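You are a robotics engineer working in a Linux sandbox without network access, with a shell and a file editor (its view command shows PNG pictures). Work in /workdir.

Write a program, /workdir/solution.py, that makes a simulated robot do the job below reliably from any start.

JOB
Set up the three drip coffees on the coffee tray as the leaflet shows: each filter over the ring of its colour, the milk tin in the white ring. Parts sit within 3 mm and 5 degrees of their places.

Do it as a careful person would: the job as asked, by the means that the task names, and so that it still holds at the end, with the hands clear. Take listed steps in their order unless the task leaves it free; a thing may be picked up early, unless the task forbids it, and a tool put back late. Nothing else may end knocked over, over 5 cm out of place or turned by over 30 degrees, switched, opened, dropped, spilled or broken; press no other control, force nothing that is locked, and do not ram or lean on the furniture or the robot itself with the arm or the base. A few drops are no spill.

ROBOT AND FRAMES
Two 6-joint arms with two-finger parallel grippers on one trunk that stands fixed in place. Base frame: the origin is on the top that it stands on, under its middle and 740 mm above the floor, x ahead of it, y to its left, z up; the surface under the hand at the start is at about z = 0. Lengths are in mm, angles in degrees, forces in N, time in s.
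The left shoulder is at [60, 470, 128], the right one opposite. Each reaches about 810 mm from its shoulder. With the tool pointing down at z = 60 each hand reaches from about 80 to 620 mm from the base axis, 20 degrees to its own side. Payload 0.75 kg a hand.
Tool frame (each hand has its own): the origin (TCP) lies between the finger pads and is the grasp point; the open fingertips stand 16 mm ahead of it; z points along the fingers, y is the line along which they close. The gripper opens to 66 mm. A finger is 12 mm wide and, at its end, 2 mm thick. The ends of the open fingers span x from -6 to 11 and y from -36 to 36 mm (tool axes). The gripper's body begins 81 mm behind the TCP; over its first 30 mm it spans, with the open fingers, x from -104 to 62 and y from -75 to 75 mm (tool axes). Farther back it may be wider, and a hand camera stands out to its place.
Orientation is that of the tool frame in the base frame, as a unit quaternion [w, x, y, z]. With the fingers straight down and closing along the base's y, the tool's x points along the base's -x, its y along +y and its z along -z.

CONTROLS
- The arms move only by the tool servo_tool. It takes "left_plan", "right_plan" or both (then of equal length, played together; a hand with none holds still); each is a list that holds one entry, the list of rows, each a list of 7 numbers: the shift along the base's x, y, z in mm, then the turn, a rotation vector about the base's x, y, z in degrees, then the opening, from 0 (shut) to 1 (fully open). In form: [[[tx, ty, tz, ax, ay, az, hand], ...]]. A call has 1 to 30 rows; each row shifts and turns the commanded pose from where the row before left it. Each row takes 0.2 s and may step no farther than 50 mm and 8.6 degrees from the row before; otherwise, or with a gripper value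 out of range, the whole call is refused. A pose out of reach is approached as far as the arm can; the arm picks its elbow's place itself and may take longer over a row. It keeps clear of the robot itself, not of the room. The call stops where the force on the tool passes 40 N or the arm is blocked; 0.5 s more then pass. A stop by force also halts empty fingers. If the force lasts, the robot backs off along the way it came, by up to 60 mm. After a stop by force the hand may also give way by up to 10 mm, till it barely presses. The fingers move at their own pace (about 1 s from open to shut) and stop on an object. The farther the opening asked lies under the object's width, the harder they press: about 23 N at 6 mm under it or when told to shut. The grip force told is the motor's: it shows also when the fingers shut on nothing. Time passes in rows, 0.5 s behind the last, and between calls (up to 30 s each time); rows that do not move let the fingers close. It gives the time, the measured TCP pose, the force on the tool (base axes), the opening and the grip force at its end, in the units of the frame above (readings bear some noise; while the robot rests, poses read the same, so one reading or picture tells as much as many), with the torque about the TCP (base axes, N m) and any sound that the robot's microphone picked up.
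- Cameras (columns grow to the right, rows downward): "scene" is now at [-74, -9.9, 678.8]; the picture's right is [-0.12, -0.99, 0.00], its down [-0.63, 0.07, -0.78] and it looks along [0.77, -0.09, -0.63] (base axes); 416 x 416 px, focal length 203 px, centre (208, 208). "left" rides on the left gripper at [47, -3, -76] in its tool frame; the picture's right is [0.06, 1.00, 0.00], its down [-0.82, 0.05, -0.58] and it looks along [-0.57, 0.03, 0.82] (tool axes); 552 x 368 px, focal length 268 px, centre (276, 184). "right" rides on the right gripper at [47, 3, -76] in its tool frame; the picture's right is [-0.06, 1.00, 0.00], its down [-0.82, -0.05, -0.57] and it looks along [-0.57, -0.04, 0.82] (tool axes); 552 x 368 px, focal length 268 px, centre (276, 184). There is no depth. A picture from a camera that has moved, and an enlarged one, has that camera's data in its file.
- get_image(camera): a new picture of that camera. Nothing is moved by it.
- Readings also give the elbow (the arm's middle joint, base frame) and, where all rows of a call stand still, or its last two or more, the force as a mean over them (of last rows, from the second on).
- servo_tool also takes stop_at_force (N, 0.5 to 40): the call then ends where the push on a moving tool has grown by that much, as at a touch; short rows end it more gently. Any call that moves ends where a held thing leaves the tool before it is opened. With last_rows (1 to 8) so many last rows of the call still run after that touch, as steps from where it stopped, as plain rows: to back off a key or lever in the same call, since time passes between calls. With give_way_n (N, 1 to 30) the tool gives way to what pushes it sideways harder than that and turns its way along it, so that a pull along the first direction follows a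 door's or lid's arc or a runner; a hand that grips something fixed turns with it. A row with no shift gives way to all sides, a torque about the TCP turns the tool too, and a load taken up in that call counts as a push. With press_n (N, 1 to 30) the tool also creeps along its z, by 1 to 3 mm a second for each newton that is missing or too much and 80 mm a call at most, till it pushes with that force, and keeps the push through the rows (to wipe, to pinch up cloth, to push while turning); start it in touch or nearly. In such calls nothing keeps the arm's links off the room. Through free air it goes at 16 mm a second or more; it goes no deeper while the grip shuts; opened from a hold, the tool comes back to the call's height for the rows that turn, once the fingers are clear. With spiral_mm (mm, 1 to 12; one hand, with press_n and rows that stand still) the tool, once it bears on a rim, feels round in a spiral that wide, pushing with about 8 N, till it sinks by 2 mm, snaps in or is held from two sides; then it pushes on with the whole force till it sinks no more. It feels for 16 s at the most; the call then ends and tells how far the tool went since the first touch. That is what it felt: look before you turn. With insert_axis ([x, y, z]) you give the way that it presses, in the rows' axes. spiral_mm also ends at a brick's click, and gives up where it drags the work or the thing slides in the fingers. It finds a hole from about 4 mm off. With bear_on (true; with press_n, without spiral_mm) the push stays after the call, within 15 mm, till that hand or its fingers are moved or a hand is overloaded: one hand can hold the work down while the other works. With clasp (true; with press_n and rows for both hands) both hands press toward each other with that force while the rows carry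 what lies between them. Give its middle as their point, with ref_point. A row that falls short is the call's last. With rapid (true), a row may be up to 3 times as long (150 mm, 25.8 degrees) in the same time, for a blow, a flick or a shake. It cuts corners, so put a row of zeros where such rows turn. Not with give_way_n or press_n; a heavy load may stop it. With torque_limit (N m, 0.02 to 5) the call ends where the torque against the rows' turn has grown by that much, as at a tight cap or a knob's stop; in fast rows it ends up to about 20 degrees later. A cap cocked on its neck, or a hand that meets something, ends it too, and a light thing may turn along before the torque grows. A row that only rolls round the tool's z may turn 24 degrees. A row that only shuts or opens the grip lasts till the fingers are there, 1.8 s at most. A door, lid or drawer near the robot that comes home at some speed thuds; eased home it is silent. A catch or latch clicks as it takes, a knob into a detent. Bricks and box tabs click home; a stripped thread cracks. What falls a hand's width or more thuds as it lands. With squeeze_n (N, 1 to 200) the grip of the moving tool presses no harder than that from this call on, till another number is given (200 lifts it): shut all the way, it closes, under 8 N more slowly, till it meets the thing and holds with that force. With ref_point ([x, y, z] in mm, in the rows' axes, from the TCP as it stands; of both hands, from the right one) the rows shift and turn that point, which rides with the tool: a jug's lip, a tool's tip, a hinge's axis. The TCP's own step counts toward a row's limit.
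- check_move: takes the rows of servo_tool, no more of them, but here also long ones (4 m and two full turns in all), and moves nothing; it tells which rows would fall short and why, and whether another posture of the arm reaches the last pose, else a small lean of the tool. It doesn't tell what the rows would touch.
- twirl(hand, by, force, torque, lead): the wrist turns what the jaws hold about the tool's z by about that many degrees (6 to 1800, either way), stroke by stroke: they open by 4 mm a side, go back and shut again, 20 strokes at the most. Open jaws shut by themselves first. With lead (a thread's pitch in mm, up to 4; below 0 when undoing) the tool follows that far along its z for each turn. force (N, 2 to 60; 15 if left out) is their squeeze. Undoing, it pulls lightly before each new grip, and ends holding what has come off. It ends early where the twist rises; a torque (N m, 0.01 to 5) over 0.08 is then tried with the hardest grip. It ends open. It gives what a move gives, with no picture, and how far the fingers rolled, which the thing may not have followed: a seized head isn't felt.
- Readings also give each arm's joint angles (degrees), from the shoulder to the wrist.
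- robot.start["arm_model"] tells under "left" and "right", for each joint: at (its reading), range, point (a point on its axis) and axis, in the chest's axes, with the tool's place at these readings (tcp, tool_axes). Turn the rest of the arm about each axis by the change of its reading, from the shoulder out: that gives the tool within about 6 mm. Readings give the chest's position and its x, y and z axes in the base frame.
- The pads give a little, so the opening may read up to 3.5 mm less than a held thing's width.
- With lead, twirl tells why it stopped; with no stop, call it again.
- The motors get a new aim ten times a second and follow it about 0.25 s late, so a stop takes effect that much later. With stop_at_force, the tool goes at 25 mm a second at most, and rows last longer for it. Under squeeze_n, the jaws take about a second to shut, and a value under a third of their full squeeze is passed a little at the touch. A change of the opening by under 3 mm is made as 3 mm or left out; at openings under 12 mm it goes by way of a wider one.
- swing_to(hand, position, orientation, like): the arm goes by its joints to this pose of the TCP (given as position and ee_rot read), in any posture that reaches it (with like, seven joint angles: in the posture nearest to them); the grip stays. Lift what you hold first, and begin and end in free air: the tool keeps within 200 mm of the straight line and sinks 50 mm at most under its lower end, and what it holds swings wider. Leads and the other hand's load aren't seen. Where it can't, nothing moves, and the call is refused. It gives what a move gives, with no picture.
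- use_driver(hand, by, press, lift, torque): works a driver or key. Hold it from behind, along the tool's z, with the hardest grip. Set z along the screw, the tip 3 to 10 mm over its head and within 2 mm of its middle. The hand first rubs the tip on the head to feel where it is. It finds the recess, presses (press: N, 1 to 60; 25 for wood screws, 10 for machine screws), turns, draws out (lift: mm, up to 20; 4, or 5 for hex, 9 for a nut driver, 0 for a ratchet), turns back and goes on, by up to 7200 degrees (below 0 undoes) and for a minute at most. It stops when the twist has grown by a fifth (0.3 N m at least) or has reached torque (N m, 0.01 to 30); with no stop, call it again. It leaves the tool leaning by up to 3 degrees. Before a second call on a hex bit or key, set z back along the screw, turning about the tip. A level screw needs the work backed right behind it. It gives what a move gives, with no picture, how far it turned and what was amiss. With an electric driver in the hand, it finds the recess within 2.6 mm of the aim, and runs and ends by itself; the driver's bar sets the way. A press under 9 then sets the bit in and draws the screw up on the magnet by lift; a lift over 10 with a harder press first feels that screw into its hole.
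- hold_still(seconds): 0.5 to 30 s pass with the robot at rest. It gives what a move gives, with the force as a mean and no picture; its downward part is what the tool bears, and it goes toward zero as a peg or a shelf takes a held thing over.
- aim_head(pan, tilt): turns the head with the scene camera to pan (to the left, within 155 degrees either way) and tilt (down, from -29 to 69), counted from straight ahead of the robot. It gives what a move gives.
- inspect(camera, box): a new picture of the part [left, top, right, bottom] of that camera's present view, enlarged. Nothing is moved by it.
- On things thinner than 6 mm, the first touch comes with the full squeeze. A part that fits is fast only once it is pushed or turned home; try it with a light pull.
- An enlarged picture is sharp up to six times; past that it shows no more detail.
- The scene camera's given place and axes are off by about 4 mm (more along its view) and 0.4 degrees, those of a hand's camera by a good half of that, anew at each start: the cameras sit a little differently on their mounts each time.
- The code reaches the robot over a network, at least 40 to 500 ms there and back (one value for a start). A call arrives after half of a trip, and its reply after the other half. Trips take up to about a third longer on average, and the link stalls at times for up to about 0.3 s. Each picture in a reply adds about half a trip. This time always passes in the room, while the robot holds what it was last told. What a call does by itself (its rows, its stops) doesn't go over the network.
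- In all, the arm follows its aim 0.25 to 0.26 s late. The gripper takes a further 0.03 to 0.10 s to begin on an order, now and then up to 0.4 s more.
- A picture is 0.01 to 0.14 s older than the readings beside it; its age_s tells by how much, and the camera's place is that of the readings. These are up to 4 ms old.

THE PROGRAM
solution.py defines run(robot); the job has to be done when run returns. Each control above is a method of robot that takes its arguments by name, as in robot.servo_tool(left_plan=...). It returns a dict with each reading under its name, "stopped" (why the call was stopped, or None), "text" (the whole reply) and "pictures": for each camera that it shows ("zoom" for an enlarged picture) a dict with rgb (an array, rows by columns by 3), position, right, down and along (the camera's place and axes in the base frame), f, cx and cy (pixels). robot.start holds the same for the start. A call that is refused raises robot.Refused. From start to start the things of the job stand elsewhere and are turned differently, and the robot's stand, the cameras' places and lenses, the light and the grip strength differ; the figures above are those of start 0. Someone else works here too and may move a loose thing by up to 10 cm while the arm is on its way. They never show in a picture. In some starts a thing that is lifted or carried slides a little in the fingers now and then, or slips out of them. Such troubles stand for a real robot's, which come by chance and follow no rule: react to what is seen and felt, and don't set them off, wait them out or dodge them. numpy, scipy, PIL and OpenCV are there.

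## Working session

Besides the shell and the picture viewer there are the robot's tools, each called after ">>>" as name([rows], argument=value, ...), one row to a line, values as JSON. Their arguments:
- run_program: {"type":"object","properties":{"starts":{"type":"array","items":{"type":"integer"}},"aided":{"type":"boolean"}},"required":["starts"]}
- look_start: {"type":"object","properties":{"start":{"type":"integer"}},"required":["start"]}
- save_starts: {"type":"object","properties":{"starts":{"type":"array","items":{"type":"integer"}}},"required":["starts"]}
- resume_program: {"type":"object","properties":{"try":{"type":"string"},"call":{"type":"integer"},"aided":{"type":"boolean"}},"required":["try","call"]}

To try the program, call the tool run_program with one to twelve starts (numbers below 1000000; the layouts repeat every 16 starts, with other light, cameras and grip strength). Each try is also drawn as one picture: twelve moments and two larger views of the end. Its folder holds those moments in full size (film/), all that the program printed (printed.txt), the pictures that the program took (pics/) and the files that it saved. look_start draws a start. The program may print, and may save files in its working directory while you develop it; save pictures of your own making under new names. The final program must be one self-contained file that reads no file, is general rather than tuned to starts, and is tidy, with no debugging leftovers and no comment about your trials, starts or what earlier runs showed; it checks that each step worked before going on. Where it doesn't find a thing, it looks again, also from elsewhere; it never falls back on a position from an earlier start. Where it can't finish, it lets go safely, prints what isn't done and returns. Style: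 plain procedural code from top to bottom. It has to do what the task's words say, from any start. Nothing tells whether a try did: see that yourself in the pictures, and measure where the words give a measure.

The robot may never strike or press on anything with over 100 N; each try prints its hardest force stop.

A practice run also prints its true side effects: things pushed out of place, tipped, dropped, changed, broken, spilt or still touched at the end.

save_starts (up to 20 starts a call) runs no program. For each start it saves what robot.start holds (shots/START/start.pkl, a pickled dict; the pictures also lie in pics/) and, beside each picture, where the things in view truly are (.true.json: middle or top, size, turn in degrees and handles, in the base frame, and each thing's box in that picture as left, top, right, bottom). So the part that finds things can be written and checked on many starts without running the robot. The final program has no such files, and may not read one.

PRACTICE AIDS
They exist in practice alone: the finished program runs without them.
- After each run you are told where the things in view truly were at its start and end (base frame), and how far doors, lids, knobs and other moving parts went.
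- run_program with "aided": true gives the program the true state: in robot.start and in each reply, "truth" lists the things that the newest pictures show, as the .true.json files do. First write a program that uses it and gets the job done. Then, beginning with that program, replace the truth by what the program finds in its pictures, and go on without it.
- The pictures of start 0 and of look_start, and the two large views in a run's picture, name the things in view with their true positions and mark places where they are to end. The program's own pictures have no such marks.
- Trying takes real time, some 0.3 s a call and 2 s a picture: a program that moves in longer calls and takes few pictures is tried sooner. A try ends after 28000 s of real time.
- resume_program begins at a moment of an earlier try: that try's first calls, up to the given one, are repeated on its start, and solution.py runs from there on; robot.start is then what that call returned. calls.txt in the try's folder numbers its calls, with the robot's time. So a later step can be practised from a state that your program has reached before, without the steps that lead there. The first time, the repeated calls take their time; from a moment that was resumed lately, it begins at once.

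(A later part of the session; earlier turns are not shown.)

>>> run_program(starts=[0,2,5,7], aided=true)

```text
start 0: the program ran to its end; ended at 63 s after 27 calls; force stops 0; side effects: none; picture: runs/027_start0/film.png
truly, at the start (base frame, mm): coffee tray middle [482.0, -20.0, 21.0], turned 90.0 degrees; small drip glass middle [408.0, -449.0, 44.0], turned -159.0 degrees; red drip plate middle [502.0, -277.0, 17.0], turned 90.0 degrees; red filter chamber middle [397.0, 139.0, 39.0], turned 180.0 degrees; coffee press disc middle [653.0, -69.0, 24.0], turned -146.0 degrees; red filter lid middle [590.0, 188.0, 23.0], turned 76.0 degrees; small drip glass middle [375.0, -281.0, 48.0], turned 84.0 degrees; gold drip plate middle [502.0, 139.0, 17.0], turned 90.0 degrees; gold filter chamber middle [397.0, -179.0, 39.0], turned 180.0 degrees; coffee press disc middle [607.0, -277.0, 24.0], turned 90.0 degrees; gold filter lid middle [649.0, -352.0, 23.0], turned 163.0 degrees; small drip glass middle [489.0, 252.0, 48.0], turned -20.0 degrees; teal drip plate middle [607.0, -179.0, 17.0], turned 90.0 degrees; teal filter chamber middle [494.0, -417.0, 39.0], turned 95.0 degrees; coffee press disc middle [682.0, 233.0, 20.0], turned -5.0 degrees; teal filter lid middle [588.0, 324.0, 23.0], turned 67.0 degrees
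truly, at the end (base frame, mm): coffee tray middle [482.0, -20.0, 21.0], turned 90.0 degrees; small drip glass middle [408.0, -449.0, 44.0], turned -159.0 degrees; red drip plate middle [502.0, -277.0, 17.0], turned 90.0 degrees; red filter chamber middle [397.0, 139.0, 39.0], turned 180.0 degrees; coffee press disc middle [653.0, -69.0, 24.0], turned -146.0 degrees; red filter lid middle [590.0, 188.0, 23.0], turned 76.0 degrees; small drip glass middle [375.0, -281.0, 48.0], turned 84.0 degrees; gold drip plate middle [502.0, 139.0, 17.0], turned 90.0 degrees; gold filter chamber middle [397.0, -179.0, 39.0], turned 180.0 degrees; coffee press disc middle [607.0, -277.0, 24.0], turned 90.0 degrees; gold filter lid middle [649.0, -352.0, 23.0], turned 163.0 degrees; small drip glass middle [489.0, 252.0, 48.0], turned -20.0 degrees; teal drip plate middle [607.0, -179.0, 17.0], turned 90.0 degrees; teal filter chamber middle [494.0, -417.0, 39.0], turned 95.0 degrees; coffee press disc middle [682.0, 233.0, 20.0], turned -5.0 degrees; teal filter lid middle [588.0, 324.0, 23.0], turned 67.0 degrees

start 2: the program ran to its end; ended at 241 s after 188 calls; force stops 0; side effects: none; picture: runs/027_start2/film.png
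truly, at the start (base frame, mm): coffee tray middle [482.0, -20.0, 21.0], turned 90.0 degrees; small drip glass middle [376.0, -445.0, 40.0], turned 10.0 degrees; red drip plate middle [502.0, -277.0, 17.0], turned 90.0 degrees; red filter chamber middle [391.0, 130.0, 39.0], turned 2.0 degrees; coffee press disc middle [483.0, -183.0, 24.0], turned 155.0 degrees; red filter lid middle [670.0, -22.0, 21.0], turned 14.0 degrees; small drip glass middle [390.0, -322.0, 48.0], turned 105.0 degrees; gold drip plate middle [502.0, 139.0, 17.0], turned 90.0 degrees; gold filter chamber middle [397.0, -179.0, 39.0], turned 180.0 degrees; coffee press disc middle [617.0, -308.0, 24.0], turned -168.0 degrees; small drip glass middle [364.0, 251.0, 48.0], turned -65.0 degrees; teal drip plate middle [635.0, -201.0, 17.0], turned 119.0 degrees; teal filter chamber middle [513.0, -440.0, 35.0], turned 72.0 degrees; coffee press disc middle [578.0, 293.0, 24.0], turned -59.0 degrees; teal filter lid middle [502.0, 237.0, 23.0], turned 90.0 degrees; small milk tin middle [677.0, 253.0, 31.0], turned -128.0 degrees
truly, at the end (base frame, mm): coffee tray middle [482.0, -20.0, 21.0], turned 90.0 degrees; small drip glass middle [376.0, -445.0, 40.0], turned 10.0 degrees; red drip plate middle [502.0, -277.0, 17.0], turned 90.0 degrees; red filter chamber middle [391.0, 130.0, 39.0], turned 2.0 degrees; coffee press disc middle [483.0, -183.0, 24.0], turned 155.0 degrees; red filter lid middle [670.0, -22.0, 21.0], turned 14.0 degrees; small drip glass middle [390.0, -322.0, 48.0], turned 105.0 degrees; gold drip plate middle [502.0, 139.0, 17.0], turned 90.0 degrees; gold filter chamber middle [397.0, -179.0, 39.0], turned 180.0 degrees; coffee press disc middle [617.0, -308.0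, 24.0], turned -168.0 degrees; gold filter lid middle [622.0, -446.0, 15.0], turned -81.0 degrees; small drip glass middle [364.0, 251.0, 48.0], turned -65.0 degrees; teal drip plate middle [604.0, -207.0, 17.0], turned -93.0 degrees; teal filter chamber middle [513.0, -440.0, 35.0], turned 72.0 degrees; coffee press disc middle [578.0, 293.0, 24.0], turned -59.0 degrees; teal filter lid middle [502.0, 237.0, 23.0], turned 90.0 degrees

start 5: the program ran to its end; ended at 239 s after 181 calls; force stops 0; side effects: none; picture: runs/027_start5/film.png
truly, at the start (base frame, mm): coffee tray middle [482.0, -20.0, 21.0], turned 90.0 degrees; small drip glass middle [371.0, -386.0, 48.0], turned 62.0 degrees; red drip plate middle [502.0, -277.0, 17.0], turned 90.0 degrees; red filter chamber middle [397.0, 139.0, 39.0], turned 180.0 degrees; coffee press disc middle [502.0, -179.0, 24.0], turned 90.0 degrees; red filter lid middle [655.0, 161.0, 23.0], turned 114.0 degrees; small drip glass middle [371.0, -280.0, 48.0], turned 4.0 degrees; gold drip plate middle [502.0, 139.0, 17.0], turned 90.0 degrees; gold filter chamber middle [397.0, -179.0, 39.0], turned 180.0 degrees; coffee press disc middle [624.0, -311.0, 24.0], turned 175.0 degrees; gold filter lid middle [647.0, -417.0, 23.0], turned 73.0 degrees; small drip glass middle [566.0, 358.0, 48.0], turned -13.0 degrees; teal drip plate middle [649.0, -184.0, 17.0], turned 102.0 degrees; teal filter chamber middle [506.0, -405.0, 39.0], turned 134.0 degrees; coffee press disc middle [633.0, 266.0, 24.0], turned -179.0 degrees; teal filter lid middle [323.0, 267.0, 19.0], turned 16.0 degrees
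truly, at the end (base frame, mm): coffee tray middle [482.0, -20.0, 21.0], turned 90.0 degrees; small drip glass middle [371.0, -386.0, 48.0], turned 62.0 degrees; red drip plate middle [502.0, -277.0, 17.0], turned 90.0 degrees; red filter chamber middle [397.0, 139.0, 39.0], turned 180.0 degrees; coffee press disc middle [502.0, -179.0, 24.0], turned 90.0 degrees; red filter lid middle [655.0, 161.0, 23.0], turned 114.0 degrees; small drip glass middle [371.0, -280.0, 48.0], turned 4.0 degrees; gold drip plate middle [538.0, 209.0, 17.0], turned -55.0 degrees; gold filter chamber middle [397.0, -179.0, 39.0], turned 180.0 degrees; coffee press disc middle [624.0, -311.0, 24.0], turned 175.0 degrees; gold filter lid middle [647.0, -417.0, 23.0], turned 73.0 degrees; small drip glass middle [566.0, 358.0, 48.0], turned -13.0 degrees; teal drip plate middle [687.0, -153.0, 9.0], turned 132.0 degrees; teal filter chamber middle [506.0, -405.0, 39.0], turned 134.0 degrees; coffee press disc middle [633.0, 266.0, 24.0], turned -179.0 degrees; teal filter lid middle [323.0, 267.0, 19.0], turned 16.0 degrees

start 7: the program ran to its end; ended at 225 s after 240 calls; force stops 0; side effects: none; picture: runs/027_start7/film.png
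truly, at the start (base frame, mm): coffee tray middle [482.0, -20.0, 21.0], turned 90.0 degrees; small drip glass middle [365.0, -443.0, 44.0], turned -145.0 degrees; red drip plate middle [502.0, -277.0, 17.0], turned 90.0 degrees; red filter chamber middle [361.0, 181.0, 39.0], turned -73.0 degrees; coffee press disc middle [502.0, -179.0, 24.0], turned 90.0 degrees; red filter lid middle [638.0, 159.0, 23.0], turned 34.0 degrees; small drip glass middle [376.0, -279.0, 48.0], turned 177.0 degrees; gold drip plate middle [502.0, 139.0, 17.0], turned 90.0 degrees; gold filter chamber middle [382.0, -178.0, 39.0], turned -82.0 degrees; coffee press disc middle [592.0, -290.0, 24.0], turned -81.0 degrees; gold filter lid middle [618.0, -446.0, 15.0], turned -123.0 degrees; small drip glass middle [470.0, 240.0, 48.0], turned -75.0 degrees; teal drip plate middle [660.0, -137.0, 17.0], turned 149.0 degrees; teal filter chamber middle [506.0, -413.0, 39.0], turned -24.0 degrees; coffee press disc middle [684.0, 291.0, 20.0], turned -36.0 degrees; teal filter lid middle [551.0, 326.0, 23.0], turned 90.0 degrees
truly, at the end (base frame, mm): coffee tray middle [482.0, -20.0, 21.0], turned 90.0 degrees; small drip glass middle [365.0, -443.0, 44.0], turned -145.0 degrees; red drip plate middle [502.0, -277.0, 17.0], turned 90.0 degrees; red filter chamber middle [361.0, 181.0, 39.0], turned -73.0 degrees; coffee press disc middle [502.0, -179.0, 24.0], turned 90.0 degrees; red filter lid middle [638.0, 159.0, 23.0], turned 34.0 degrees; small drip glass middle [376.0, -279.0, 48.0], turned 177.0 degrees; gold drip plate middle [502.0, 139.0, 17.0], turned 90.0 degrees; gold filter chamber middle [382.0, -178.0, 39.0], turned -82.0 degrees; coffee press disc middle [592.0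, -290.0, 24.0], turned -81.0 degrees; gold filter lid middle [618.0, -446.0, 15.0], turned -123.0 degrees; small drip glass middle [470.0, 240.0, 48.0], turned -75.0 degrees; teal drip plate middle [590.0, -226.0, 17.0], turned -28.0 degrees; teal filter chamber middle [506.0, -413.0, 39.0], turned -24.0 degrees; coffee press disc middle [684.0, 291.0, 20.0], turned -36.0 degrees; teal filter lid middle [551.0, 326.0, 23.0], turned 90.0 degrees
```

```bash
cd /workdir; ls runs | tail -20; for s in 0 2 5 7; do echo "== $s"; ls runs/027_start$s | head -20; grep -E "LAID|TRUTH|FOUND|MOVE|RESULT|TROUBLE|NOLAY|NOPLAN" runs/027_start$s/notes.txt | cut -c1-260 | head -30; done; cat dev/x_flip.py
```

```text
025_start137
025_start138
025_start139
025_start140
026_start137
026_start140
026_start141
026_start142
026_start143
026_start144
026_start145
026_start146
026_start147
026_start148
026_start149
026_start150
027_start0
027_start2
027_start5
027_start7
== 0
calls.txt
film
film.png
log.pkl
notes.txt
pics
printed.txt
solution.py
 15 FOUND 16 least 0.64
 26 NOLAY plate
 26 NOLAY plate
 26 NOLAY plate
== 2
calls.txt
film
film.png
log.pkl
notes.txt
pics
printed.txt
solution.py
 15 FOUND 16 least 0.58
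 41 LAID plate:teal [ 611. -209.   87.] [-0.4 -0.8 -0.4]
 95 FOUND []
 95 FOUND [('plate:teal', [553.0, -223.0, 22.0], [-0.02, 0.0, -1.0], 0.87)]
 95 TRUTH plate:red [ 505. -279.   17.] tilt 0 ([502.0, -277.0, 17.0], 0, 90.0)
 95 TRUTH plate:gold [505. 137.  17.] tilt 0 ([502.0, 139.0, 17.0], 0, 90.0)
 95 TRUTH plate:teal [ 553. -223.   22.] tilt 179 ([555.0, -223.0, 17.0], 180, -160.0)
 95 MOVE t99 plate:teal [ 554. -223.   30.] -> [ 629. -191.   44.] right lean 141 take -150 put 36 cost 15
109 TROUBLE it has shifted too far in the fingers
109 RESULT plate:teal [ 557. -223.   34.] tilt 176 ([556.0, -223.0, 17.0], 180, -160.0)
162 FOUND []
162 FOUND [('plate:teal', [553.0, -223.0, 22.0], [-0.02, 0.01, -1.0], 0.73)]
164 MOVE t184 plate:teal [ 556. -226.   28.] -> [ 629. -191.   44.] right lean 141 take -150 put 36 cost 15
186 RESULT plate:teal [ 631. -185.   50.] tilt 72 ([604.0, -207.0, 17.0], 0, -93.0)
186 NOPLAN
186 NOLAY plate
186 NOLAY plate
== 5
calls.txt
film
film.png
log.pkl
notes.txt
pics
printed.txt
solution.py
 13 FOUND 16 least 0.55
 41 LAID plate:gold [517. 263. 103.] [-0.3  0.8 -0.4]
 76 FOUND [('plate:gold', [536.0, 212.0, 17.0], [-0.0, -0.0, 1.0], 0.92)]
 76 TRUTH plate:red [ 502. -275.   16.] tilt 0 ([502.0, -277.0, 17.0], 0, 90.0)
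 76 TRUTH plate:teal [ 648. -182.   16.] tilt 0 ([649.0, -184.0, 17.0], 0, 102.0)
 76 TRUTH plate:gold [536. 212.  17.] tilt 0 ([538.0, 209.0, 17.0], 0, -55.0)
 92 LAID plate:teal [ 623. -207.  106.] [ 0.1 -0.9 -0.5]
127 FOUND [('plate:teal', [670.0, -141.0, 14.0], [0.29, 0.0, 0.96], 1.0)]
127 TRUTH plate:red [ 502. -275.   16.] tilt 0 ([502.0, -277.0, 17.0], 0, 90.0)
127 TRUTH plate:gold [536. 212.  17.] tilt 0 ([538.0, 209.0, 17.0], 0, -55.0)
127 TRUTH plate:teal [ 670. -141.   14.] tilt 17 ([670.0, -143.0, 14.0], 17, -135.0)
144 LAID plate:teal [ 627. -187.  106.] [-0.7 -0.6 -0.5]
181 FOUND [('plate:teal', [688.0, -151.0, 8.0], [0.0, -0.0, 1.0], 0.95)]
181 TRUTH plate:red [ 502. -275.   16.] tilt 0 ([502.0, -277.0, 17.0], 0, 90.0)
181 TRUTH plate:gold [536. 212.  17.] tilt 0 ([538.0, 209.0, 17.0], 0, -55.0)
181 TRUTH plate:teal [ 688. -151.    8.] tilt 0 ([687.0, -153.0, 9.0], 2, 132.0)
== 7
calls.txt
film
film.png
log.pkl
notes.txt
pics
printed.txt
solution.py
 15 FOUND 16 least 0.58
 41 LAID plate:teal [ 622. -198.   98.] [ 0.1 -0.9 -0.5]
 94 FOUND [('plate:teal', [652.0, -136.0, 16.0], [-0.0, -0.0, 1.0], 0.99)]
 94 TRUTH plate:red [ 500. -285.   16.] tilt 0 ([502.0, -277.0, 17.0], 0, 90.0)
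 94 TRUTH plate:gold [500. 131.  17.] tilt 0 ([502.0, 139.0, 17.0], 0, 90.0)
 94 TRUTH plate:teal [ 652. -136.   16.] tilt 0 ([655.0, -128.0, 17.0], 0, -62.0)
111 LAID plate:teal [ 621. -197.   98.] [-0.8  0.5 -0.4]
165 FOUND []
165 FOUND [('plate:teal', [586.0, -188.0, 19.0], [-0.03, -0.0, -1.0], 0.97)]
165 TRUTH plate:red [ 500. -285.   16.] tilt 0 ([502.0, -277.0, 17.0], 0, 90.0)
165 TRUTH plate:gold [500. 131.  17.] tilt 0 ([502.0, 139.0, 17.0], 0, 90.0)
165 TRUTH plate:teal [ 586. -188.   19.] tilt 179 ([591.0, -180.0, 17.0], 180, 100.0)
165 MOVE t143 plate:teal [ 586. -188.   28.] -> [ 624. -215.   45.] right lean 145 take -135 put -24 cost 22
187 TROUBLE it isn't where it was let go
187 RESULT plate:teal [ 632. -216.   46.] tilt 79 ([599.0, -214.0, 38.0], 47, -30.0)
240 FOUND [('plate:teal', [587.0, -234.0, 16.0], [0.0, -0.0, 1.0], 0.99)]
240 NOLAY plate


# ======== experiment: lay parts down, then let the program find them and stand them up
KINDS=['plate']*3
def _truth_near(kind,colour,place):
    for name,kw,r in _LOG[::-1][:60]:
        ts=[t for t in r.get('truth',[]) if kind in t['name'].split() and (colour or '') in t['name'] and np.linalg.norm(np.array(t['centre'])[:2]-place[:2])<60]
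        if ts: t=min(ts,key=lambda t:np.linalg.norm(np.array(t['centre'])-place)); return t['centre'],t.get('tilt'),t.get('yaw')
def _lay(robot,world,part,rng):
    small=True; others=standing(world,part); hand=nearer_hand(part['p']); arm=world['arms'][hand]
    for _ in range(300):
        lean=rng.choice(LEANS[10:15] if small else LEANS[:12]); az=heading_of(hand,part['p'])+rng.uniform(-60,60)*DEG
        pose=gripping(part,lean,az); c=pose_cost(hand,pose,LIFT,GRIPS[part['kind']][3],[part],others,world)
        if c is None or c>20 or abs(az-heading_of(hand,part['p']))>(60 if small else 40)*DEG: continue
        hold=hold_of(pose,part); load=load_of(part,hold); spots=[s for s,room in free_spots(world,part) if room>35 and nearer_hand(s)==hand]
        if not spots: return False
        for _ in range(300):
            spot=spots[rng.integers(len(spots))]
            axes=pointing(heading_of(hand,spot)+rng.uniform(-40,40)*DEG,rng.uniform(-20,85 if small else 65)*DEG)@about_z(rng.uniform(-165,165)*DEG)
            tilt=np.arccos((axes@hold[1])[2,2])/DEG
            if not (115<tilt<170 if small else 65<tilt<100): continue
            p=spot+UP*(4-(load@axes.T)[:,2].min()); p[:2]-=(load@axes.T).mean(0)[:2]
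            for up in range(0,60,5):
                end=(p+up*UP,axes)
                if min(reach_left(hand,e) for e in(end,backed_off(end,50)))>10 and clearance(*robot_points(hand,[end,backed_off(end,50)],66),others,world['ground']+[world['leaflet']]).min()>4: break
            else: continue
            if route(world,hand,shifted(pose,LIFT*UP),end,66,others,load): break
        else: continue
        break
    else: return False
    move=dict(part=part,hand=hand,lean=lean,take=az)
    if not make_ready(robot,world,arm): return False
    t=take(robot,world,arm,move)
    if t:
        note('LAYFAIL',t)
        if arm['held']: release(robot,arm,66)
        return True
    travel(robot,world,arm,end,True); part.update(carried(pose_of(arm),arm['hold'])); release(robot,arm,66); forget(world,part)
    note('LAID',_nm(part),middle_of(part).round(),part['R'][:,2].round(2)); return True
def set_up(robot, world):
    rng=np.random.default_rng(int(abs(world['tray']['p'][0]*1000))); _S['world']=world
    measure_reach(robot,world)
    for kind in KINDS:
        parts=[p for p in world['parts'] if p['kind']==kind and not is_fallen(p)]
        if not any(_lay(robot,world,parts[k],rng) for k in rng.permutation(len(parts))): note('NOLAY',kind); continue
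        resurvey(robot,world)
        for part in [p for p in world['parts'] if p['kind']=='plate']: note('TRUTH',_nm(part),middle_of(part).round(),'tilt %.0f'%(tilt_of(part)/DEG),_truth_near(part['kind'],part['colour'],middle_of(part)))
        for _ in range(4):
            pairs=[(p,g) for p,g,_ in pairings(world,kind) if is_fallen(p)]
            if not pairs: break
            p,g=pairs[0]; move=parking_move(world,p,g) or passing_move(world,p,g)
            if not move: note('NOPLAN'); break
            t=do_move(robot,world,move)
            note('RESULT',_nm(p),middle_of(p).round(),'tilt %.0f'%(tilt_of(p)/DEG),_truth_near(p['kind'],p['colour'],middle_of(p)))
            if t or any(q.get('doubted') for q in standing(world)): resurvey(robot,world)
def report(world): pass
```

View /workdir/runs/027_start2/film.png

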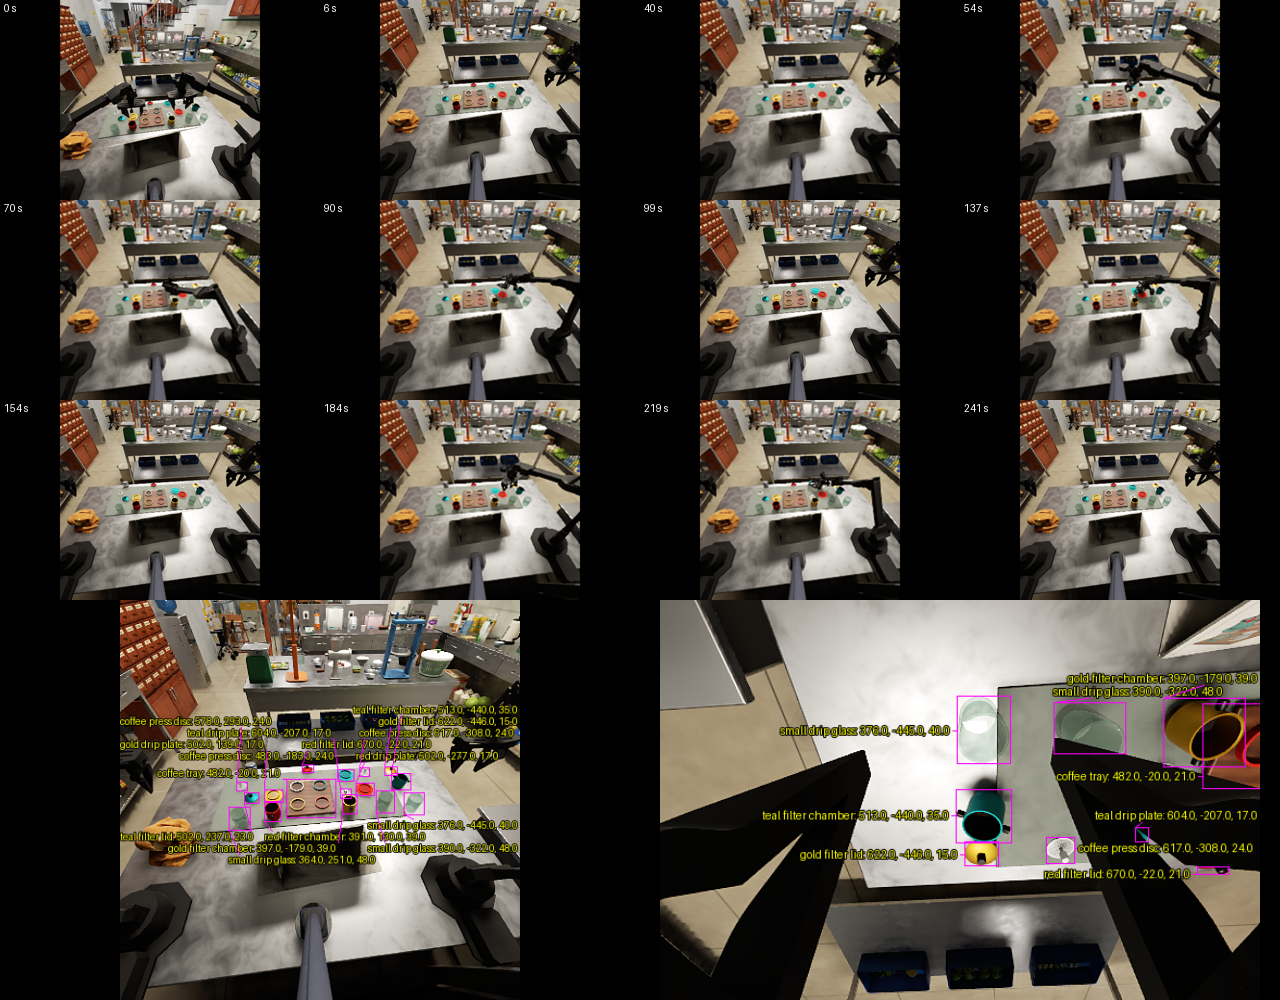

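```bash
cd /workdir; cat runs/027_start2/notes.txt | cut -c1-220 | sed -n 1,80p
```

```text
 15 FOUND 16 least 0.58
 18    look f0.71 d[-7.4 -1.5  2.9] [-1.9 -0.7 -0.4]
 20    look f0.83 d[ 0.3 -0.8 -2.6] [ 0.2  0.1 -0. ]
 24    look f0.86 d[-4.8  2.2 -0.3] [-0.8 -1.5  1.9]
 26    look f0.88 d[ 1.   0.2 -1.2] [-0.1 -0.  -0.1]
 28    look f0.78 d[-1.  -0.9 -1.4] [-0.5 -0.   0.1] plate 0.85 [0.1 0.  0. ] [0. 0. 0.]
 33    ease 4 [-0.3  1.4  1. ] tilt 0.2
 36    look f0.69 d[-0.  -0.2 -0. ] [-0.  -0.1 -0. ] held 0.75 [-0.3 -0.2  0.6] [ 0.1 -0.1 -0.3] w54.3
 41 FORGET plate:teal [ 614.5 -202.1   90.2]
 41 LAID plate:teal [ 611. -209.   87.] [-0.4 -0.8 -0.4]
 41 RESURVEY
 95 FOUND []
 95 FOUND [('plate:teal', [553.0, -223.0, 22.0], [-0.02, 0.0, -1.0], 0.87)]
 95 TRUTH plate:red [ 505. -279.   17.] tilt 0 ([502.0, -277.0, 17.0], 0, 90.0)
 95 TRUTH plate:gold [505. 137.  17.] tilt 0 ([502.0, 139.0, 17.0], 0, 90.0)
 95 TRUTH plate:teal [ 553. -223.   22.] tilt 179 ([555.0, -223.0, 17.0], 180, -160.0)
 95 MOVE t99 plate:teal [ 554. -223.   30.] -> [ 629. -191.   44.] right lean 141 take -150 put 36 cost 15
 98    look f0.58 d[-1.8  1.4  1.6] [ 0.4  0.4 -0.1] plate 0.90 [ 1.9  0.5 -2.1] [-1.2 -0.8  0. ]
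104    ease 5 [0.2 1.  0.5] tilt 0.2
107    look f0.72 d[ 1.6 -0.6  0. ] [-0.   0.1  0.2] held 0.94 [-1.3 -0.   0.9] [0.3 4.4 0.2] w46.2
107 ASIDE
107 FORGET plate:teal [ 556.3 -223.3   42.6]
109 TROUBLE it has shifted too far in the fingers
109 RESULT plate:teal [ 557. -223.   34.] tilt 176 ([556.0, -223.0, 17.0], 180, -160.0)
109 RESURVEY
162 FOUND []
162 FOUND [('plate:teal', [553.0, -223.0, 22.0], [-0.02, 0.01, -1.0], 0.73)]
164    look f0.86 d[ 0.1  0.4 -0.9] [-0.1 -0.  -0.2] plate 0.82 [ 2.8 -2.7 -2. ] [-1.1  0.3  0. ]
164 MOVE t184 plate:teal [ 556. -226.   28.] -> [ 629. -191.   44.] right lean 141 take -150 put 36 cost 15
168    look f0.82 d[ 0.8 -1.4  0.1] [-0.2 -0.3 -0.1] plate 0.84 [ 1.6  1.4 -2.6] [ 0.4 -1.4  0. ]
173    ease 4 [-0.6  0.4 -0. ] tilt 0.3
176    look f0.77 d[0.1 0.3 0.1] [-0.  0.  0.] held 0.93 [-0.3 -0.3 -0.4] [-0.3  2.7 -0.2] w46.5
181    look f0.71 d[-0.8  0.2 -1. ] [0.1 0.  0.1] held 0.92 [ 0.2 -0.  -0.6] [0.4 1.  0.3] w46.5
183    ease 2 [-0.3  0.8 -0.8] tilt 2.1
186    look f0.64 d[-0.3  0.2 -0.2] [-0.  -0.   0.1] plate 0.53 [-1.4 -1.9 -0.2] [ 0.6 -0.5  2.8]
186 AGAIN plate:teal 0.53>0.53 [0. 0. 0.] [0. 0. 0.]
186 RESULT plate:teal [ 631. -185.   50.] tilt 72 ([604.0, -207.0, 17.0], 0, -93.0)
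186 NOPLAN
186 NOLAY plate
186 NOLAY plate
188 END cpu 66
```

```bash
cd /workdir; wc -l src/*.py; cat src/j_job.py
```

```text
    19 src/a_head.py
   195 src/b_shapes.py
   246 src/c_vision.py
   129 src/d_arm.py
   401 src/e_survey.py
   594 src/f_plan.py
   220 src/g_motion.py
   265 src/h_look.py
   216 src/i_track.py
   251 src/j_job.py
  2536 total
# ---------------------------------------------------------------- taking and setting down

PINCH = np.array([0, 0, 10.0])
# A part is let go this far over its seat, so that it isn't dragged along it.
FALL = 2.8


def release(robot, arm, opening):
    """Opens the fingers and draws them back along their length."""
    arm["held"] = None
    set_opening(robot, arm, opening)
    follow(robot, arm, [backed_off(pose_of(arm), BACK_OFF)])


def check_hold(robot, world, arm, seat=None):
    """Looks how the part sits in the fingers. Returns what went wrong, or None."""
    view = look(robot, world, arm, seat, 0.7)
    if arm["held"]["share"] + tint_credit(view, arm["held"]) < 0.35:
        return "it can't be made out in the fingers"
    return "its seat can't be made out" if seat and view["share"] < 0.3 else None


def still_holds(arm):
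    return arm["width"] > arm["gripped"] - 6


def take(robot, world, arm, move):
    """Grips and lifts the part. Returns what went wrong, or None."""
    part = move["part"]
    low, _, width, wide, _ = grip_of(part, move["lean"])
    arm["opening"] = wide
    planned = gripping(part, move["lean"], move["take"])
    if not travel(robot, world, arm, backed_off(planned, BACK_OFF)):
        return "the hand didn't get to it"
    if not check_place(robot, world, arm, part, 1.0, 0.3 if tilt_of(part) < DEG else 3.0):
        forget(world, part)
        return "it isn't where it was"
    pose = gripping(part, move["lean"], move["take"])
    if distance_between(planned, pose) > 20 or any(other.get("doubted") for other in standing(world)):
        return "things have moved"
    pose = leaned(arm["hand"], pose, 3)
    if not (follow(robot, arm, [backed_off(pose, 16)])
            and ease_to(robot, arm, pose, PINCH, pose[1][:, 2], 1.3)):
        release(robot, arm, wide)
        return "the fingers didn't get round it"
    set_opening(robot, arm, 0)
    if abs(arm["width"] + 1 - width) > 4.5:
        release(robot, arm, wide)
        forget(world, part)
        return "the fingers didn't close on it"
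    pose = pose_of(arm)
    pinched = part["p"] + part["R"][:, 2] * low
    part["p"] = part["p"] - pose[1][:, 1] * ((pinched - pose[0]) @ pose[1][:, 1])
    arm.update(held=part, hold=hold_of(pose, part), gripped=arm["width"])
    lifted = shifted(pose, (LIFT + depth_of(part)) * UP)
    part.update(seat=None, ring=None, costs={})
    if not (follow(robot, arm, [lifted]) and still_holds(arm)):
        return "it didn't come up with the hand"
    return check_hold(robot, world, arm)


def present_goal(world, move):
    """The move's goal by the latest knowledge of its seat."""
    goal = move["goal"]
    if goal.get("ring") is None:
        return goal
    return setting_down(goal_of(world, goal["kind"], goal["ring"]), move["lean"], move["put"])


def putting(world, arm, move):
    """The tool's pose that brings the part, as it is held, to its goal; None if there is none."""
    hand, (place, held_axes), goal = arm["hand"], arm["hold"], present_goal(world, move)
    seat, opening = goal.get("seat"), grip_of(goal, move["lean"])[4]
    others = [part for part in standing(world, arm["held"]) if part is not seat]
    for swerve in (0,) if goal["kind"] == "chamber" and seat else (0, 10, -10, 20, -20):
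        axes = gripping(goal, move["lean"], move["put"] + swerve * DEG)[1]
        axes = aligning(axes @ held_axes[:, 2], goal["R"][:, 2]) @ axes
        if goal["kind"] == "chamber" and seat:
            axes = about_z(within_half_turn(yaw_of(goal["R"]) - yaw_of(axes @ held_axes))) @ axes
        level = axes
        for _ in range(3):
            axes = leaned(hand, (goal["p"] - axes @ place, axes), 3)[1]
        if np.linalg.norm(turn_of(axes @ level.T)) > 2.5 * DEG:
            continue
        for higher in range(25 if goal["kind"] == "disc" and seat else 4):
            pose = goal["p"] - axes @ place + higher * UP, axes
            points, margins = robot_points(hand, [pose, backed_off(pose, 20)], opening)
            if (reach_left(hand, pose) > 0
                    and clearance(points, margins, others, [world["leaflet"]]).min() > -2
                    and clearance(points, margins, [seat] if seat else [], world["ground"]).min() > -1):
                return pose
    return None


def put(robot, world, arm, move, anyhow=False):
    """Carries the held part to its goal and lowers it. Returns what went wrong, or None."""
    hand, goal = arm["hand"], move["goal"]
    seat = goal.get("seat")
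    watched = seat if seat and seat["kind"] != "ring" else None
    for _ in range(3):
        if (pose := putting(world, arm, move)) is None:
            return "it has shifted too far in the fingers"
        rim = goal["p"][2] + move["rise"] - HOVER
        gate = max(0, rim - place_of(pose, arm["hold"][0])[2])
        over = leaned(hand, shifted(pose, (gate + HOVER) * UP), 5)
        if not (travel(robot, world, arm, over, anyhow) and still_holds(arm)):
            return "it didn't get to its place"
        for height, tolerance in ((FALL, 0.7), (FALL, 0.9)) if seat else ((1.5, 3),):
            if (trouble := check_hold(robot, world, arm, watched)) and not anyhow:
                return trouble
            if (pose := putting(world, arm, move)) is None:
                return "it has shifted too far in the fingers"
            arrived = ease_to(robot, arm, shifted(pose, height * UP), arm["hold"][0], -UP, tolerance,
                              gate - height)
            if not still_holds(arm):
                return "it slipped out"
            if not arrived:
                break
        if arrived or anyhow:
            return None
        follow(robot, arm, [over])
    return "it doesn't go into its seat"


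def let_go(robot, world, arm, move):
    """Opens the fingers, backs off, and looks whether the part stands where it should."""
    part, goal = arm["held"], move["goal"]
    part.update(carried(pose_of(arm), arm["hold"]))
    release(robot, arm, grip_of(part, move["lean"])[4])
    if goal.get("ring"):
        height = goal_of(world, part["kind"], goal["ring"])["p"][2]
    else:
        height = resting(world, part["p"][None, :2])[0][0, 2]
    if not is_fallen(goal):
        part.update(p=np.r_[part["p"][:2], height], R=aligning(part["R"][:, 2], UP) @ part["R"],
                    seat=goal.get("seat"), ring=goal.get("ring"))
    if not (view := check_place(robot, world, arm, part, [2, 2, 1], [1.5, 1.5, 3])):
        forget(world, part)
        return "it isn't where it was let go"
    if goal.get("ring"):
        judge_seat(view, world, part)
    elif rests_level(world, part):
        set_level(view, world, part, height)
    return None


def set_aside(robot, world, arm, move):
    """After trouble, sets down what the hand holds on a free spot nearby."""
    part, hand = arm["held"], arm["hand"]
    here = pose_of(arm)[0]
    spots = sorted(free_spots(world, part), key=lambda pair: np.linalg.norm((pair[0] - here)[:2]) / 50
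                   + max(0, 30 - pair[1]) / 4 + stretch(hand, pair[0]))
    for spot, _ in spots[::2]:
        if not still_holds(arm):
            break
        azimuth = heading_of(hand, spot)
        upright = dict(part, p=spot, R=np.eye(3), seat=None, ring=None)
        stop = setting_down(upright, move["lean"], azimuth)
        if is_fallen(move["goal"]):
            stop = laid_at(move["goal"], spot, azimuth)
        aside = dict(move, goal=stop, put=azimuth, rise=HOVER)
        if putting(world, arm, aside) and put(robot, world, arm, aside, anyhow=True) is None:
            let_go(robot, world, arm, aside)
            return
    lose(robot, world, arm, move)


def lose(robot, world, arm, move):
    """Takes the hand away from a part that has left it, and notes where that part may be."""
    part, goal = arm["held"], move["goal"]
    part.update(carried(pose_of(arm), arm["hold"]))
    if goal.get("ring") and np.linalg.norm((part["p"] - goal["p"])[:2]) < 20:
        seated = goal_of(world, part["kind"], goal["ring"])
        part.update(p=seated["p"], seat=seated["seat"], ring=seated["ring"])
    forget(world, part)
    release(robot, arm, arm["width"] + 6 if still_holds(arm) else grip_of(part, move["lean"])[4])


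def do_move(robot, world, move):
    """Takes a part and sets it down. Returns what went wrong, or None."""
    arm, part = world["arms"][move["hand"]], move["part"]
    if not make_ready(robot, world, arm):
        return "the hand's camera doesn't make out the table"
    trouble = take(robot, world, arm, move) or put(robot, world, arm, move)
    if trouble is None:
        return let_go(robot, world, arm, move)
    if arm["held"] and not still_holds(arm):
        lose(robot, world, arm, move)
        return "it slipped out"
    part.setdefault("failed", []).append(move)
    if arm["held"]:
        set_aside(robot, world, arm, move)
    return trouble


# ---------------------------------------------------------------- the job

MOST_MOVES, MOST_TROUBLES = 70, 14


def name_of(kind, colour):
    return f"{colour} {kind}" if colour else kind


def set_up(robot, world):
    """Moves part after part. It ends when a fresh look shows nothing more that can be done."""
    measure_reach(robot, world)
    search_by_hand(robot, world)
    troubles, just_looked = 0, False
    for _ in range(MOST_MOVES):
        move = next_move(world)
        if move is None and just_looked or troubles == MOST_TROUBLES:
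            return
        trouble = do_move(robot, world, move) if move else None
        if trouble:
            print(f"The {name_of(move['part']['kind'], move['part']['colour'])}: {trouble}.")
            troubles += 1
        just_looked = move is None
        if just_looked:
            for part in list(filter(is_fallen, world["parts"])):
                forget(world, part)
        if trouble or move is None or any(part.get("doubted") for part in standing(world)):
            resurvey(robot, world)


def report(world):
    """Prints what isn't done, if anything."""
    faults = [f"there is no {goal['kind']} at the {goal['ring']} ring"
              for goal in open_goals(world, COUNT)]
    faults += [f"the {part['kind']} at the {part['ring']} ring {part['fault']}"
               for part in world["parts"] if part.get("ring") and part["fault"]]
    if faults:
        print("Not done: " + "; ".join(faults) + ".")
    else:
        print("The three coffees and the tin are set up.")


def run(robot):
    """Clears the head's view, maps the table, sets up the coffees and takes the hands away."""
    world = {"arms": {hand: new_arm(hand, robot.start) for hand in HANDS}, "parts": [], "lost": []}
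    rows = [[[0, 0, 20, 0, 0, 0, 1]] * 2]
    robot.servo_tool(left_plan=rows, right_plan=rows)
    for hand, arm in world["arms"].items():
        swing(robot, arm, (HOME[hand], pointing(0, 0)))
    if not first_survey(robot, world):
        print("Not done: the coffee tray wasn't found, and nothing was moved.")
        return
    set_up(robot, world)
    for arm in world["arms"].values():
        park(robot, world, arm)
    report(world)
```

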